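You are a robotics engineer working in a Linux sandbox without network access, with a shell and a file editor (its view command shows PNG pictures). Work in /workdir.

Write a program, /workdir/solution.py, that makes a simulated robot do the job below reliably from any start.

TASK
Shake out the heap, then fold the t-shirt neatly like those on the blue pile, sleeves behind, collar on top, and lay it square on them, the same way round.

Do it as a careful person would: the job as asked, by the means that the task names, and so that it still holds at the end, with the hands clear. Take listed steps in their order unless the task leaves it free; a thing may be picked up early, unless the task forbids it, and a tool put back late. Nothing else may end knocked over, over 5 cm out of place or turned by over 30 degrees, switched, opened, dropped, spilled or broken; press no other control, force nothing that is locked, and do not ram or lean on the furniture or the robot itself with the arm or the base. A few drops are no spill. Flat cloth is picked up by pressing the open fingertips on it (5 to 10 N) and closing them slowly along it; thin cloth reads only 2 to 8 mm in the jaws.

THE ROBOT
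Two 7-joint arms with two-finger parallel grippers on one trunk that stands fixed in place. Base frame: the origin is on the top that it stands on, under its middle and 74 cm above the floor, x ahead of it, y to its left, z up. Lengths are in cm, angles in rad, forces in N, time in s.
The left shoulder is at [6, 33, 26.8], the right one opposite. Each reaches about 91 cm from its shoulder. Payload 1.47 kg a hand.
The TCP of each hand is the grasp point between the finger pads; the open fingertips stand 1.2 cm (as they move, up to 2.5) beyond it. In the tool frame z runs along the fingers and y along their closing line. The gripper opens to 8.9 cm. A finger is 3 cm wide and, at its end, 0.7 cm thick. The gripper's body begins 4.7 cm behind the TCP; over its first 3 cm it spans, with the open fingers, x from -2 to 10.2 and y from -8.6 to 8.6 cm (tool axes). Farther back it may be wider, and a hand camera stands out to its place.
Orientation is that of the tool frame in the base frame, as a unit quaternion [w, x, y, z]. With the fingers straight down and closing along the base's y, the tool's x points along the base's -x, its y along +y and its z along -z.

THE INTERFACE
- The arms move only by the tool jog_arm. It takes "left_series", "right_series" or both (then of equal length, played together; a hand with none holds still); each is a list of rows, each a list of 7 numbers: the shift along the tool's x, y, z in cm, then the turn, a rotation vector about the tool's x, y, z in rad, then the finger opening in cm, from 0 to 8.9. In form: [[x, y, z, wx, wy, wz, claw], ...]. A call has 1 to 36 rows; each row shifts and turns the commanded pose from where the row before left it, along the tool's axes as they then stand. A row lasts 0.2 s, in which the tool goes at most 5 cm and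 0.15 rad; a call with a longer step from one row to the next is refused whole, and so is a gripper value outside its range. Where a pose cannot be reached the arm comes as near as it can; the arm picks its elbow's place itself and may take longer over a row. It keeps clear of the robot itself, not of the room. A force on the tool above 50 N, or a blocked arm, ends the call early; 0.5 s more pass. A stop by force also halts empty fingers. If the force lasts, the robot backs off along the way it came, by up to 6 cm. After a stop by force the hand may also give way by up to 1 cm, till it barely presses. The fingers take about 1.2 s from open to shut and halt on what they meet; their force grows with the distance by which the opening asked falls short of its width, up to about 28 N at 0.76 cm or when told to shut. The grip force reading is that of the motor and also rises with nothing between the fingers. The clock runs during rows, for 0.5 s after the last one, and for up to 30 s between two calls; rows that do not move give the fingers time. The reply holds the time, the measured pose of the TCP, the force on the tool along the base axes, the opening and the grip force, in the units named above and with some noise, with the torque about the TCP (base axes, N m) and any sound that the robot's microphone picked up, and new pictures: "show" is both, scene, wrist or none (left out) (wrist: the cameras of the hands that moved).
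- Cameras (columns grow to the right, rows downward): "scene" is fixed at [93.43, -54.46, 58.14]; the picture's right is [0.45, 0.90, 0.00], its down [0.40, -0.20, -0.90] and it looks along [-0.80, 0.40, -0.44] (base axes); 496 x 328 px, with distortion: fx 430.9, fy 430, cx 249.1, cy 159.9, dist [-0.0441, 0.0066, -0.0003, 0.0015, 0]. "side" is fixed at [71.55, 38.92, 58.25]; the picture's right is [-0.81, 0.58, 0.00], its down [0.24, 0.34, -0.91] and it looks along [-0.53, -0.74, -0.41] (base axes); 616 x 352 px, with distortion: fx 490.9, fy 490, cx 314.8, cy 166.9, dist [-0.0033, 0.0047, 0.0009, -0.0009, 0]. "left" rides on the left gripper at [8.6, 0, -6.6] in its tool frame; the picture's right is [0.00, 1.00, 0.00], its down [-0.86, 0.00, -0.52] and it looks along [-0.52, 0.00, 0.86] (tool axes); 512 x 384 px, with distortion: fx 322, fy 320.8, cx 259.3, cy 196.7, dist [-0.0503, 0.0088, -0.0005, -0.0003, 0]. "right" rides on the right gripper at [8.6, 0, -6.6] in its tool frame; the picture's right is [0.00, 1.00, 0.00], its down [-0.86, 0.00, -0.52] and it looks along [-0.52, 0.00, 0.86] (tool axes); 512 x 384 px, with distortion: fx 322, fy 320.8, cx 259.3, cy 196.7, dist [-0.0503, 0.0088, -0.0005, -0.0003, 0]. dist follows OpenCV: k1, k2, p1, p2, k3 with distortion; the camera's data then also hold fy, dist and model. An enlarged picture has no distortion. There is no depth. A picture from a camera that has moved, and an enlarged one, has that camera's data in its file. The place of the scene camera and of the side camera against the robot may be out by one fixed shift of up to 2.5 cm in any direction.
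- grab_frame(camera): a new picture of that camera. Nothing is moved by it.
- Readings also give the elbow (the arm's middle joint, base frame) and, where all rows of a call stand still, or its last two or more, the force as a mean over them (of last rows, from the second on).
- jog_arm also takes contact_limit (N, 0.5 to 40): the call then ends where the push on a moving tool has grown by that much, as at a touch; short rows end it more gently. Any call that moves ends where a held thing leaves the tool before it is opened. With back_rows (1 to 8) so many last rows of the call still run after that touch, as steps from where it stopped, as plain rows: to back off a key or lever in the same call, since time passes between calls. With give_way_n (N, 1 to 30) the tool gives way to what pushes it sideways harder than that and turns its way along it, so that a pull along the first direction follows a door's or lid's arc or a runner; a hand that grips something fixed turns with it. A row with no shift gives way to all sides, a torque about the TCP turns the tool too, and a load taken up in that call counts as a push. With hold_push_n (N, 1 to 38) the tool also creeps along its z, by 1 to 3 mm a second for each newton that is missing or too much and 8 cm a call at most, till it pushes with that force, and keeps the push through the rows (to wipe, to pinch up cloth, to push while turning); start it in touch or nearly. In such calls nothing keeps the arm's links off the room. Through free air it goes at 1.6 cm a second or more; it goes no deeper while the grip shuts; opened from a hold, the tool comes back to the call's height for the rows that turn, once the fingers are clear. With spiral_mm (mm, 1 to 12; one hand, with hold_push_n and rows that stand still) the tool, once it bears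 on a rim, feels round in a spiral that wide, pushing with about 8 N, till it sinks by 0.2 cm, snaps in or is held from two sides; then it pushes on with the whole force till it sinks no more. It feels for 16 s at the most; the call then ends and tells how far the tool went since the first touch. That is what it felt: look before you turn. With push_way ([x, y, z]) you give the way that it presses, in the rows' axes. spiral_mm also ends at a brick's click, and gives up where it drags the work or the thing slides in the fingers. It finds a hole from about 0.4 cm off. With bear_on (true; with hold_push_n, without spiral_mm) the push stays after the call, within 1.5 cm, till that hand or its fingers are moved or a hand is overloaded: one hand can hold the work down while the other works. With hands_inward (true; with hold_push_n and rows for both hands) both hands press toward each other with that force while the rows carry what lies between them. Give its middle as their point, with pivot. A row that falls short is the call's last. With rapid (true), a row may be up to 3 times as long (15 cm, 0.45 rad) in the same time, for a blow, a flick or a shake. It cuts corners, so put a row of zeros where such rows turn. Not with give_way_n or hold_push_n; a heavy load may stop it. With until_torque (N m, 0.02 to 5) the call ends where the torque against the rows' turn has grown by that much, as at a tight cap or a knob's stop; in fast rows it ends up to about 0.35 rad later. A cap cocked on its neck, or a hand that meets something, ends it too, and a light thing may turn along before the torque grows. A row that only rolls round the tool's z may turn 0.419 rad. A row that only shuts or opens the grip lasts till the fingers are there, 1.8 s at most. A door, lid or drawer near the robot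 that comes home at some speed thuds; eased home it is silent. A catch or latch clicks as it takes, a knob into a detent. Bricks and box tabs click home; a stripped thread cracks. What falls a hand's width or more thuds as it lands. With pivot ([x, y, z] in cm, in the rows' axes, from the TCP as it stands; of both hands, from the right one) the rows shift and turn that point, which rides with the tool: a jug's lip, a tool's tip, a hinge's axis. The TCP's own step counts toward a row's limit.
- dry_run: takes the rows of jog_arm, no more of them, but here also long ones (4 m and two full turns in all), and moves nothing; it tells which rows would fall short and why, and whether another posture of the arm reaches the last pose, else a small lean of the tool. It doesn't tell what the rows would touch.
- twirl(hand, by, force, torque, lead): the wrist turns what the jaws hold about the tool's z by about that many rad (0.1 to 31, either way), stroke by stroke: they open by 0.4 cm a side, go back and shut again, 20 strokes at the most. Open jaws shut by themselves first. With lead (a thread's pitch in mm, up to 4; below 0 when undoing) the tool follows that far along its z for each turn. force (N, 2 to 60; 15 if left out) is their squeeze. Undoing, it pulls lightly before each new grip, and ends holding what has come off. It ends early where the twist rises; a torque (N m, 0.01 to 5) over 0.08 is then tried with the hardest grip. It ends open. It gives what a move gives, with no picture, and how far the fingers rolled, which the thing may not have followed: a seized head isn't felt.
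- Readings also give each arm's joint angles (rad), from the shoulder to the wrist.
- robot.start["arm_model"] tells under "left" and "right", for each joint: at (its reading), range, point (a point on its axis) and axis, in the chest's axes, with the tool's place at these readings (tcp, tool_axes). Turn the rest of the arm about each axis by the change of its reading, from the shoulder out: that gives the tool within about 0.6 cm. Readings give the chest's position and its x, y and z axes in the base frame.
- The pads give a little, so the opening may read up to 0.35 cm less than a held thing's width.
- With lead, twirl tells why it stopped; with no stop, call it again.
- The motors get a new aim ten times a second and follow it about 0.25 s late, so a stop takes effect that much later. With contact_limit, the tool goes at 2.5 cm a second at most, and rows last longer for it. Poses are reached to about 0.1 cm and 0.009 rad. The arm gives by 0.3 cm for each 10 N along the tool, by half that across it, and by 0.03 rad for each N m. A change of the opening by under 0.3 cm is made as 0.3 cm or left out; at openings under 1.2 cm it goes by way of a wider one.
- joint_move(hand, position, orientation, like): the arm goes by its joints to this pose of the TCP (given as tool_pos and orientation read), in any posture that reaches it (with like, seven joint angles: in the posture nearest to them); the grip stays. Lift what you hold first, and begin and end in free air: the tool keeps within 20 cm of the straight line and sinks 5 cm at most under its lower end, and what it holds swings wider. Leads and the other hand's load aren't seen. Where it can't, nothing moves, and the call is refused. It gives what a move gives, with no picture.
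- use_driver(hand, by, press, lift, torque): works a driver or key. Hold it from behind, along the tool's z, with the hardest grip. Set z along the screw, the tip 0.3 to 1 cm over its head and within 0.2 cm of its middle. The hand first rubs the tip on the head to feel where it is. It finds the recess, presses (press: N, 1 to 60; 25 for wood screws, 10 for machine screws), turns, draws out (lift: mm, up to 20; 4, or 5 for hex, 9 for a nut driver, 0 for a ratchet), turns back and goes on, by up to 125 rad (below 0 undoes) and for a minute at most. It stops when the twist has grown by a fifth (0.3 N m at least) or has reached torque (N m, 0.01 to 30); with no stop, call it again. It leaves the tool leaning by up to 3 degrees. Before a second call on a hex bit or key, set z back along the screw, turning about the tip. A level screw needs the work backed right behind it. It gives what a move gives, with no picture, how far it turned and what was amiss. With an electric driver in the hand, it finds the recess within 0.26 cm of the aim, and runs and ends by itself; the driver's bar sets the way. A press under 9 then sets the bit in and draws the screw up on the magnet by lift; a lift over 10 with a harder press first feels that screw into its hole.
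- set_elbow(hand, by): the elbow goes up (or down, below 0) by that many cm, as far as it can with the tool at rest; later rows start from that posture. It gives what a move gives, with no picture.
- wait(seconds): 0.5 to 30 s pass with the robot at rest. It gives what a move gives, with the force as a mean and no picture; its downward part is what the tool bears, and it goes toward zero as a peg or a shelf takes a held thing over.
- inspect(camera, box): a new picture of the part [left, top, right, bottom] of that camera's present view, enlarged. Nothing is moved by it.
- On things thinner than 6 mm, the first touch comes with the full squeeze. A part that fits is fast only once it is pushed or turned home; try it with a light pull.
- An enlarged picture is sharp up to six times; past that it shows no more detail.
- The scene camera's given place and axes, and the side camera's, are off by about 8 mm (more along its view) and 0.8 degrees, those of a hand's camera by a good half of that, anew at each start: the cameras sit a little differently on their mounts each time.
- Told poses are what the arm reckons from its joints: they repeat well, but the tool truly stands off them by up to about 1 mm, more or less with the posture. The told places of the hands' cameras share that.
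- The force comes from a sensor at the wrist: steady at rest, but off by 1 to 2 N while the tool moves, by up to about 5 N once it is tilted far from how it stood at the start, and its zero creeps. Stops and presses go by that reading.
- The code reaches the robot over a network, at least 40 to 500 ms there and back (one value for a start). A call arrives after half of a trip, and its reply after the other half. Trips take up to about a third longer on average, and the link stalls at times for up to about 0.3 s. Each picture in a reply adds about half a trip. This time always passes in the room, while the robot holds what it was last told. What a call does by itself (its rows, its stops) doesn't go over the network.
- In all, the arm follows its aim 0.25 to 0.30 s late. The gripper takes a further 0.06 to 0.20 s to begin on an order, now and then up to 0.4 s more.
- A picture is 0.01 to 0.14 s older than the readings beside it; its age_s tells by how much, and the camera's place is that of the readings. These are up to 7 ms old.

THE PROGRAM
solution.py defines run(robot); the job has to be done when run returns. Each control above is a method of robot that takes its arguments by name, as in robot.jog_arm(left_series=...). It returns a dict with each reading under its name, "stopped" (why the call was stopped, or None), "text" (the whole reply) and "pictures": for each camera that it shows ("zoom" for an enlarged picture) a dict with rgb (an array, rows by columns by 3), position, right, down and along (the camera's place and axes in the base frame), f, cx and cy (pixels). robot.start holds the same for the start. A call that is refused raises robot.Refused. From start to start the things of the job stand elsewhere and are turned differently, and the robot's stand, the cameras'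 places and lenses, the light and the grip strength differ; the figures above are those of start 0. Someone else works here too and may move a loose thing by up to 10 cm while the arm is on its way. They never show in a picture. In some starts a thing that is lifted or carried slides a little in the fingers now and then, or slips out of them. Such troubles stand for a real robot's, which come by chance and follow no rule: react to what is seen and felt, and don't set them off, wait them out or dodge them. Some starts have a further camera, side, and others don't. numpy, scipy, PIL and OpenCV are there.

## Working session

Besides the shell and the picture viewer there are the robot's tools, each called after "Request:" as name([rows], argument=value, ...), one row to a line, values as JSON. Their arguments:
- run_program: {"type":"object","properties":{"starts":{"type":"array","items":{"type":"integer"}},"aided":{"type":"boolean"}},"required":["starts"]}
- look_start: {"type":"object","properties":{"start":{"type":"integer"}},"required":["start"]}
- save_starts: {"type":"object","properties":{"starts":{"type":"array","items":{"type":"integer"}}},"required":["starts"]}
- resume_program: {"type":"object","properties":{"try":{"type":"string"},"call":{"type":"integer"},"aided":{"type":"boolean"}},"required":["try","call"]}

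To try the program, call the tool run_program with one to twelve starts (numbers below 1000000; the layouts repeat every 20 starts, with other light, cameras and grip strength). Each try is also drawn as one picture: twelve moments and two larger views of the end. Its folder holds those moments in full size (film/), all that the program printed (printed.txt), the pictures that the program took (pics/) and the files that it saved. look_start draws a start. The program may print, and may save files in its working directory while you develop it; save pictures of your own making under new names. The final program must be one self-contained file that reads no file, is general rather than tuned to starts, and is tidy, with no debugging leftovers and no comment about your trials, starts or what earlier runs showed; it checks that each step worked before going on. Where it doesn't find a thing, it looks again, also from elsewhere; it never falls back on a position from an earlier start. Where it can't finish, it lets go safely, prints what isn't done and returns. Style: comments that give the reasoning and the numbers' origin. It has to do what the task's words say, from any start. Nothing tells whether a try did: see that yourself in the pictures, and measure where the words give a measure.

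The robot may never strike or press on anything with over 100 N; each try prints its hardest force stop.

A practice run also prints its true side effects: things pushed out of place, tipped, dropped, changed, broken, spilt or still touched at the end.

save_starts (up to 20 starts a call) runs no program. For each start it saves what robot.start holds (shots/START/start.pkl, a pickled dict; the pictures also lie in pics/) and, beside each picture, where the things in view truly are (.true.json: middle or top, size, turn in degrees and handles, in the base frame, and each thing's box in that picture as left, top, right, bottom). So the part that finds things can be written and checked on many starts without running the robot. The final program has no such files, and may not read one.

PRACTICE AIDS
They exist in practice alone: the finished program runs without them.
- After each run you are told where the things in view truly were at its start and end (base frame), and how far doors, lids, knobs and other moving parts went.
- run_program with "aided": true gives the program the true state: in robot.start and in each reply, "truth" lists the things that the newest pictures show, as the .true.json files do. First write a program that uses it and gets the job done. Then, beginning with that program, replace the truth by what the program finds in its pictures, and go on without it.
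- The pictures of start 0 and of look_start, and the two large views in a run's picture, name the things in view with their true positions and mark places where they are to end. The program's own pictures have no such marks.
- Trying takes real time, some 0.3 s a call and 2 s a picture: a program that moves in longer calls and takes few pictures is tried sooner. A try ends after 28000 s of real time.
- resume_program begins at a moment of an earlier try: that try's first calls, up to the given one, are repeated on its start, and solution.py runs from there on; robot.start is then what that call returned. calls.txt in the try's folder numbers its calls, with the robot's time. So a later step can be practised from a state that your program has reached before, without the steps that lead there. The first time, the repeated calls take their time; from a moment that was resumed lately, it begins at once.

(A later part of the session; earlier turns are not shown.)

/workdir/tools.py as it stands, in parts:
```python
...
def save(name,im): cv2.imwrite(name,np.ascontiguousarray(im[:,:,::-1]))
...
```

```bash
cd /workdir/dev; grep -n "def hang" -A8 m_020/4_job.py; grep -n "def take_lowest" -A16 m_020/4_job.py; grep -n "def for_tip" -A8 m_020/3_plan.py; cd ..; for s in 2 12 19 5 0 9; do echo == $s; grep -B1 -E "corner left|heap tip" runs/020_start$s/log.txt | sed -E 's/^\[t ([0-9]+)\.[0-9] w [0-9]+\] /\1 /; s/, /,/g; s/ q3.*//' | cut -c1-190 | head -8; done
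```

```text
155:    def hang(self, h, at):
156-        here = self.pos(h)
157-        self.go({OTHER[h]: ASIDE[OTHER[h]], h: to(lift3((here[:2] + at) / 2, max(here[2], 55)), outward(h, at) - TWIST * (h == "right"))},
158-                {h: to(lift3(at, 88))})
159-        self.square[h] = outward(h, at) + wrap(self.yaw[h] - outward(h, at)) + wrap(np.pi / 2 - self.yaw[h], np.pi)
160-        self.shake([h])
161-
162-    def pair(self, q, hands, s, z):
163-        return {h: to(lift3(q.beyond(u, s), z), self.square[h] + wrap(q.collar - np.pi), way=q.up) for h, u in hands.items()}
173:    def take_lowest(self, h):
174-        q = self.desk.for_tip(h)
175-        self.hang(h, q.beyond(0, 4))
176-        self.go({h: to(lift3(q.beyond(0, -4), 82))})
177-        for s, z in ((28, 52), (36, 32)):
178-            self.go({h: to(lift3(q.beyond(0, s), z)), "v": 3.5})
179-            if self.take_corner(OTHER[h], q.beyond(0, s - 29), q.up, 19):
180-                return
181-        raise Trouble("the lowest corner is not in view")
182-
183-    def regrasp(self, taker, span, first):
184-        keeper, s = OTHER[taker], -SIDE[taker]
185-        from_keeper, most, least, bias = (0.62 * span, 52, 35, -0.3) if first else (0.0, 56, 48, 0.7)
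186-        hands = {keeper: s * from_keeper, taker: s * (from_keeper + 1 - span)}
187-        ends = {keeper: s * max(from_keeper, 10), taker: 0 if first else -s * 22}
188-        q = self.desk.for_corner(taker, hands, ends)
189-        steep = (most - least) / 3.5
134:    def for_tip(self, holder):
135-        def cost(q):
136-            return (self.bare(q.neck, 16.0) + self.bare(q.beyond(0, 14), 8.0) + self.borne(q.beyond(0, 30))
137-                    + self.low(OTHER[holder], q.neck, 30, 58) + short(q.neck[:, 0], 32.0)
138-                    + self.high(holder, q.beyond(0, -4), 28, 56) + self.high(holder, q.beyond(0, 28), 30))
139-        return self.choose(cost, 180 + 90 * SIDE[holder], 32)
140-
141-    def for_holding(self):
142-        def cost(q):
== 2
25 T r [[57.1,-8.4,0.5],[46.7,-11.5,0.2],[55.4,3.5,1.2],[54.7,-15.4,0.1]] [36.5,-6.6,0.4] 0.12 14.5 | l [52,22,36] o8.87 r [49,-3,42] o8.87
25 heap tip right [54.2  5. ] [53.2  3.2] | l [52,22,36] o8.87 r [49,-3,42] o8.87
52 T l [[29.0,-8.8,0.5],[25.4,-28.5,0.9],[37.0,-36.2,50.0],[37.3,-22.3,0.1]] [30.5,-44.8,20.4] 0.15 51.5 | l [34,-11,36] o8.87 r [36,-37,52] o0.52
52 corner left [36. -8.] [25.8 -8.8] [ 26.2 -11. ] | l [34,-11,36] o8.87 r [36,-37,52] o0.52
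--
101 T l [[56.6,-12.5,0.2],[24.5,-20.8,0.8],[51.1,-54.3,16.0],[24.9,-8.2,0.1]] [30.9,-45.0,0.2] 0.38 17.2 | l [27,-15,36] o8.87 r [51,-56,18] o0.43
101 corner left [ 28. -11.] [24.2 -5.8] [25.8 -7.2] | l [27,-15,36] o8.87 r [51,-56,18] o0.43
--
== 12
24 T r [[56.1,-12.7,0.5],[45.4,-14.3,0.2],[56.0,-0.6,1.2],[52.9,-19.2,0.1]] [36.0,-8.2,0.4] 0.12 14.4 | l [52,22,36] o8.88 r [48,-7,42] o8.88
24 heap tip right [55.  1.] [54.  -0.8] | l [52,22,36] o8.88 r [48,-7,42] o8.88
52 T l [[32.8,-9.5,0.4],[39.2,-30.9,1.5],[36.9,-36.3,50.1],[38.4,-22.5,0.1]] [30.5,-42.5,20.4] 0.14 51.7 | l [34,-11,36] o8.88 r [36,-37,52] o0.44
52 corner left [36. -8.] [32.5 -9.2] [ 31.8 -11.5] | l [34,-11,36] o8.88 r [36,-37,52] o0.44
--
102 T l [[59.2,-16.6,2.0],[40.8,-12.2,0.6],[59.1,-51.4,16.2],[31.2,-5.9,0.1]] [38.1,-42.0,0.4] 0.4 17.6 | l [35,-6,36] o8.88 r [59,-52,18] o0.44
102 corner left [36. -2.] [30.5 -3.2] [32.  -4.8] | l [35,-6,36] o8.88 r [59,-52,18] o0.44
--
== 19
24 T r [[45.7,-7.3,0.5],[35.6,-11.2,0.2],[43.1,4.5,1.2],[43.9,-14.4,0.1]] [25.1,-7.1,0.4] 0.12 14.5 | l [52,22,36] o8.88 r [36,-3,42] o8.88
24 heap tip right [41.   5.2] [40.5  3.2] | l [52,22,36] o8.88 r [36,-3,42] o8.88
50 T l [[30.2,-11.1,0.9],[37.2,-32.7,1.0],[38.0,-37.2,49.4],[40.1,-24.0,0.1]] [30.6,-43.4,20.7] 0.14 51.7 | l [34,-12,36] o8.88 r [36,-38,52] o0.53
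50 corner left [36. -9.] [ 28.8 -10.5] [ 29.2 -12.5] | l [34,-12,36] o8.88 r [36,-38,52] o0.53
--
94 T l [[58.2,-14.0,0.1],[24.1,-20.1,0.6],[51.2,-53.5,15.1],[23.6,-9.0,0.1]] [30.6,-45.3,0.2] 0.4 17.5 | l [27,-15,36] o8.88 r [51,-55,18] o0.53
94 corner left [ 28. -11.] [22.8 -6.2] [24.2 -7.8] | l [27,-15,36] o8.88 r [51,-55,18] o0.53
--
== 5
27 T r [[61.1,-9.5,0.4],[50.6,-12.4,0.2],[59.5,2.5,1.2],[58.6,-16.3,0.1]] [40.5,-7.4,0.4] 0.12 14.4 | l [52,22,36] o8.89 r [52,-4,42] o8.89
27 heap tip right [58.5  3.2] [57.5  1.5] | l [52,22,36] o8.89 r [52,-4,42] o8.89
57 T l [[31.9,-4.2,0.2],[40.4,-31.8,0.5],[37.7,-36.9,49.9],[39.7,-22.2,0.1]] [30.4,-41.2,19.4] 0.18 51.5 | l [34,-12,36] o8.89 r [36,-38,52] o0.39
57 corner left [36. -9.] [31.5 -4.8] [30.8 -7. ] | l [34,-12,36] o8.89 r [36,-38,52] o0.39
--
109 T l [[58.5,-15.8,3.4],[24.1,-18.2,0.4],[51.0,-53.2,15.9],[25.3,-5.6,0.1]] [30.4,-42.5,0.7] 0.37 17.5 | l [27,-15,36] o8.89 r [51,-55,18] o0.35
109 corner left [ 28. -11.] [25.5 -4.2] [27.2 -5.8] | l [27,-15,36] o8.89 r [51,-55,18] o0.35
--
== 0
23 T r [[40.4,-31.2,0.5],[30.9,-26.1,0.2],[47.7,-21.5,1.2],[33.9,-34.5,0.1]] [27.1,-15.4,0.4] 0.12 14.5 | l [52,22,36] o8.88 r [38,-22,42] o8.88
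23 heap tip right [ 47.  -19.8] [ 45.2 -20.5] | l [52,22,36] o8.88 r [38,-22,42] o8.88
51 T l [[29.5,-20.6,0.2],[36.4,-38.7,1.2],[34.8,-44.4,49.8],[36.3,-29.1,0.1]] [26.8,-49.4,20.8] 0.14 51.7 | l [30,-18,36] o8.88 r [33,-45,52] o0.55
51 corner left [ 33. -16.] [ 29.5 -20.5] [ 28.2 -22.5] | l [30,-18,36] o8.88 r [33,-45,52] o0.55
--
102 T l [[50.2,-12.9,8.3],[30.9,-18.1,1.3],[51.1,-56.3,15.5],[21.8,-13.5,0.1]] [30.5,-49.8,0.2] 0.4 17.5 | l [27,-15,36] o8.85 r [51,-58,18] o0.47
102 corner left [ 28. -11.] [ 21.8 -11.5] [ 23.2 -13. ] | l [27,-15,36] o8.85 r [51,-58,18] o0.47
--
== 9
23 T r [[42.2,-36.5,0.5],[32.1,-32.5,0.2],[48.2,-26.1,1.2],[36.0,-40.5,0.1]] [27.1,-22.3,0.4] 0.12 14.5 | l [52,22,36] o8.88 r [39,-28,42] o8.88
23 heap tip right [ 47.5 -24.5] [ 45.8 -25.2] | l [52,22,36] o8.88 r [39,-28,42] o8.88
```

```bash
cd /workdir; T=1 P=1 ./lg 022 12 2>&1 | cut -c1-230 | tail -22; ls runs/022_start12/pics | grep png | tail -22; sed -n 20,45p runs/023_start0/calls.txt | cut -c1-150
```

```text
137 span 67.6 | l [31,15,68] o0.28 r [31,-53,68] o0.32 q3 -0.5 -0.5 
144 glided | l [34,20,61] o0.28 r [29,-46,61] o0.32 q3 -0.6 -0.6 
156 T r [[33.2,-35.7,0.2],[34.5,9.8,1.2],[58.7,0.7,7.2],[65.0,-28.0,1.7]] [52.8,-12.8,2.7] 0.41 8.9 | l [52,22,36] o8.84 r [32,-13,40] o8.88 q3 -1.2 0.1 
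156 untwist left | l [52,22,36] o8.84 r [32,-13,40] o8.88 q3 -1.2 0.1 
158 edge [32. -13.] 176 [33.6 -13.4] 177 46.8 1.3 | l [52,22,36] o8.84 r [32,-13,40] o8.88 q3 -1.0 0.1 
183 span 46.7 | l [31,4,68] o0.36 r [31,-42,68] o0.44 q3 -0.4 -0.4 
190 glided | l [29,22,70] o0.36 r [29,-24,70] o0.44 q3 -0.1 -0.1 
203 fold line [16. -1.] 180 [array([50.5,19.5]),array([50.5,-21.5])] | l [76,22,17] o3.96 r [76,-24,17] o4.04 q3 -0.7 -0.7 
203 T r [[68.8,-24.2,-14.3],[68.2,18.5,-16.0],[29.2,23.6,4.6],[34.6,-27.2,0.1]] [32.1,0.6,0.2] 0.57 7.8 | l [76,22,17] o3.96 r [76,-24,17] o4.04 q3 -0.7 -0.7 
229 glided | l [23,25,41] o0.24 r [17,-18,41] o0.36 q3 -0.8 -0.1 
240 - cross_fold | l [60,20,19] o3.96 r [54,-23,15] o4.00 q3 -2.0 -1.1 
246 untwist left | l [44,23,42] o8.88 r [36,-53,42] o8.88 q3 -2.1 -0.7 
246 The left arm keeps its posture: it found no way there; nothing moved | l [44,23,42] o8.88 r [36,-53,42] o8.88 q3 -2.1 -0.7 
246 T l [[27.8,-24.7,0.2],[27.2,21.3,4.1],[39.1,27.1,5.9],[30.8,-24.0,1.5]] [24.3,4.2,0.2] 0.49 6.6 | l [44,23,42] o8.88 r [36,-53,42] o8.88 q3 -2.1 -0.7 
246 pile again [44.1 26.8] 86.0 0.6 | l [44,23,42] o8.88 r [36,-53,42] o8.88 q3 -2.1 -0.7 
249 untwist left | l [37,-7,42] o8.88 r [36,-53,42] o8.88 q3 -1.5 -0.7 
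251 T l [[27.8,-24.7,0.2],[27.2,21.3,4.1],[39.1,27.1,5.9],[30.8,-24.0,1.5]] [24.3,4.2,0.2] 0.49 6.6 | l [37,-7,42] o8.88 r [36,-53,42] o8.88 q3 -0.0 -0.7 
251 crossed [24.6 4.3] 172.5 173.4 0.31 fold 30.5 (0.042601946741342545,array([0.25,-0.25])) | l [37,-7,42] o8.88 r [36,-53,42] o8.88 q3 -0.0 -0.7 
284 - lay_on_pile | l [60,9,24] o2.48 r [35,10,25] o2.48 q3 0.0 2.1 
292 T l [[34.2,29.8,5.1],[30.3,37.5,4.1],[42.6,23.8,4.0],[39.5,31.7,6.2]] [28.2,28.1,4.1] 0.27 10.1 | l [44,23,42] o8.88 r [36,-53,42] o8.88 q3 0.1 2.5 
292 final (0.036840666085481644,array([-0.25, 0.75])) | l [44,23,42] o8.88 r [36,-53,42] o8.88 q3 0.1 2.5 
292 - check True | l [44,23,42] o8.88 r [36,-53,42] o8.88 q3 0.1 2.5 
000_left.png
000_right.png
000_scene.png
000_side.png
004_left.png
005_right.png
007_left.png
015_left.png
029_right.png
042_scene.png
048_right.png
059_scene.png
064_right.png
076_scene.png
081_right.png
091_scene.png
098_left.png
101_left.png
110_scene.png
113_left.png
114_scene.png
20 59.3 s jog_arm
21 59.4 s grab_frame
22 68.1 s jog_arm
23 71.8 s jog_arm
24 72.0 s grab_frame
25 80.2 s jog_arm
26 85.7 s jog_arm
27 88.6 s jog_arm
28 89.9 s jog_arm
29 98.0 s jog_arm
30 100.8 s jog_arm
31 100.9 s grab_frame
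32 109.1 s jog_arm
33 116.0 s jog_arm
34 118.8 s jog_arm
35 120.2 s jog_arm
36 128.1 s jog_arm
37 129.7 s jog_arm
38 129.8 s grab_frame
39 138.2 s jog_arm
40 144.4 s jog_arm
41 147.1 s jog_arm
42 148.4 s jog_arm
43 156.2 s jog_arm
44 156.3 s grab_frame
45 164.8 s jog_arm
```

```bash
cd /workdir; ls runs/022_start12/film; python3 -c "
from PIL import Image
import glob
a=Image.open('runs/022_start12/pics/113_left.png').resize((1024,768),Image.LANCZOS)
f=Image.open('runs/022_start12/film.png'); print(f.size)
w,h=f.size
b=f.crop((0,int(h*0.58),w,h)); b=b.resize((1400,int(b.size[1]*1400/w)),Image.LANCZOS)
o=Image.new('RGB',(1400,768+b.size[1])); o.paste(a,(0,0)); o.paste(b,(0,768)); o.save('v/o.jpg',quality=88)
"
```

```text
00_0s.png
01_23s.png
02_50s.png
03_80s.png
04_101s.png
05_113s.png
06_144s.png
07_174s.png
08_203s.png
09_230s.png
10_284s.png
11_293s.png
(1280, 1000)
```

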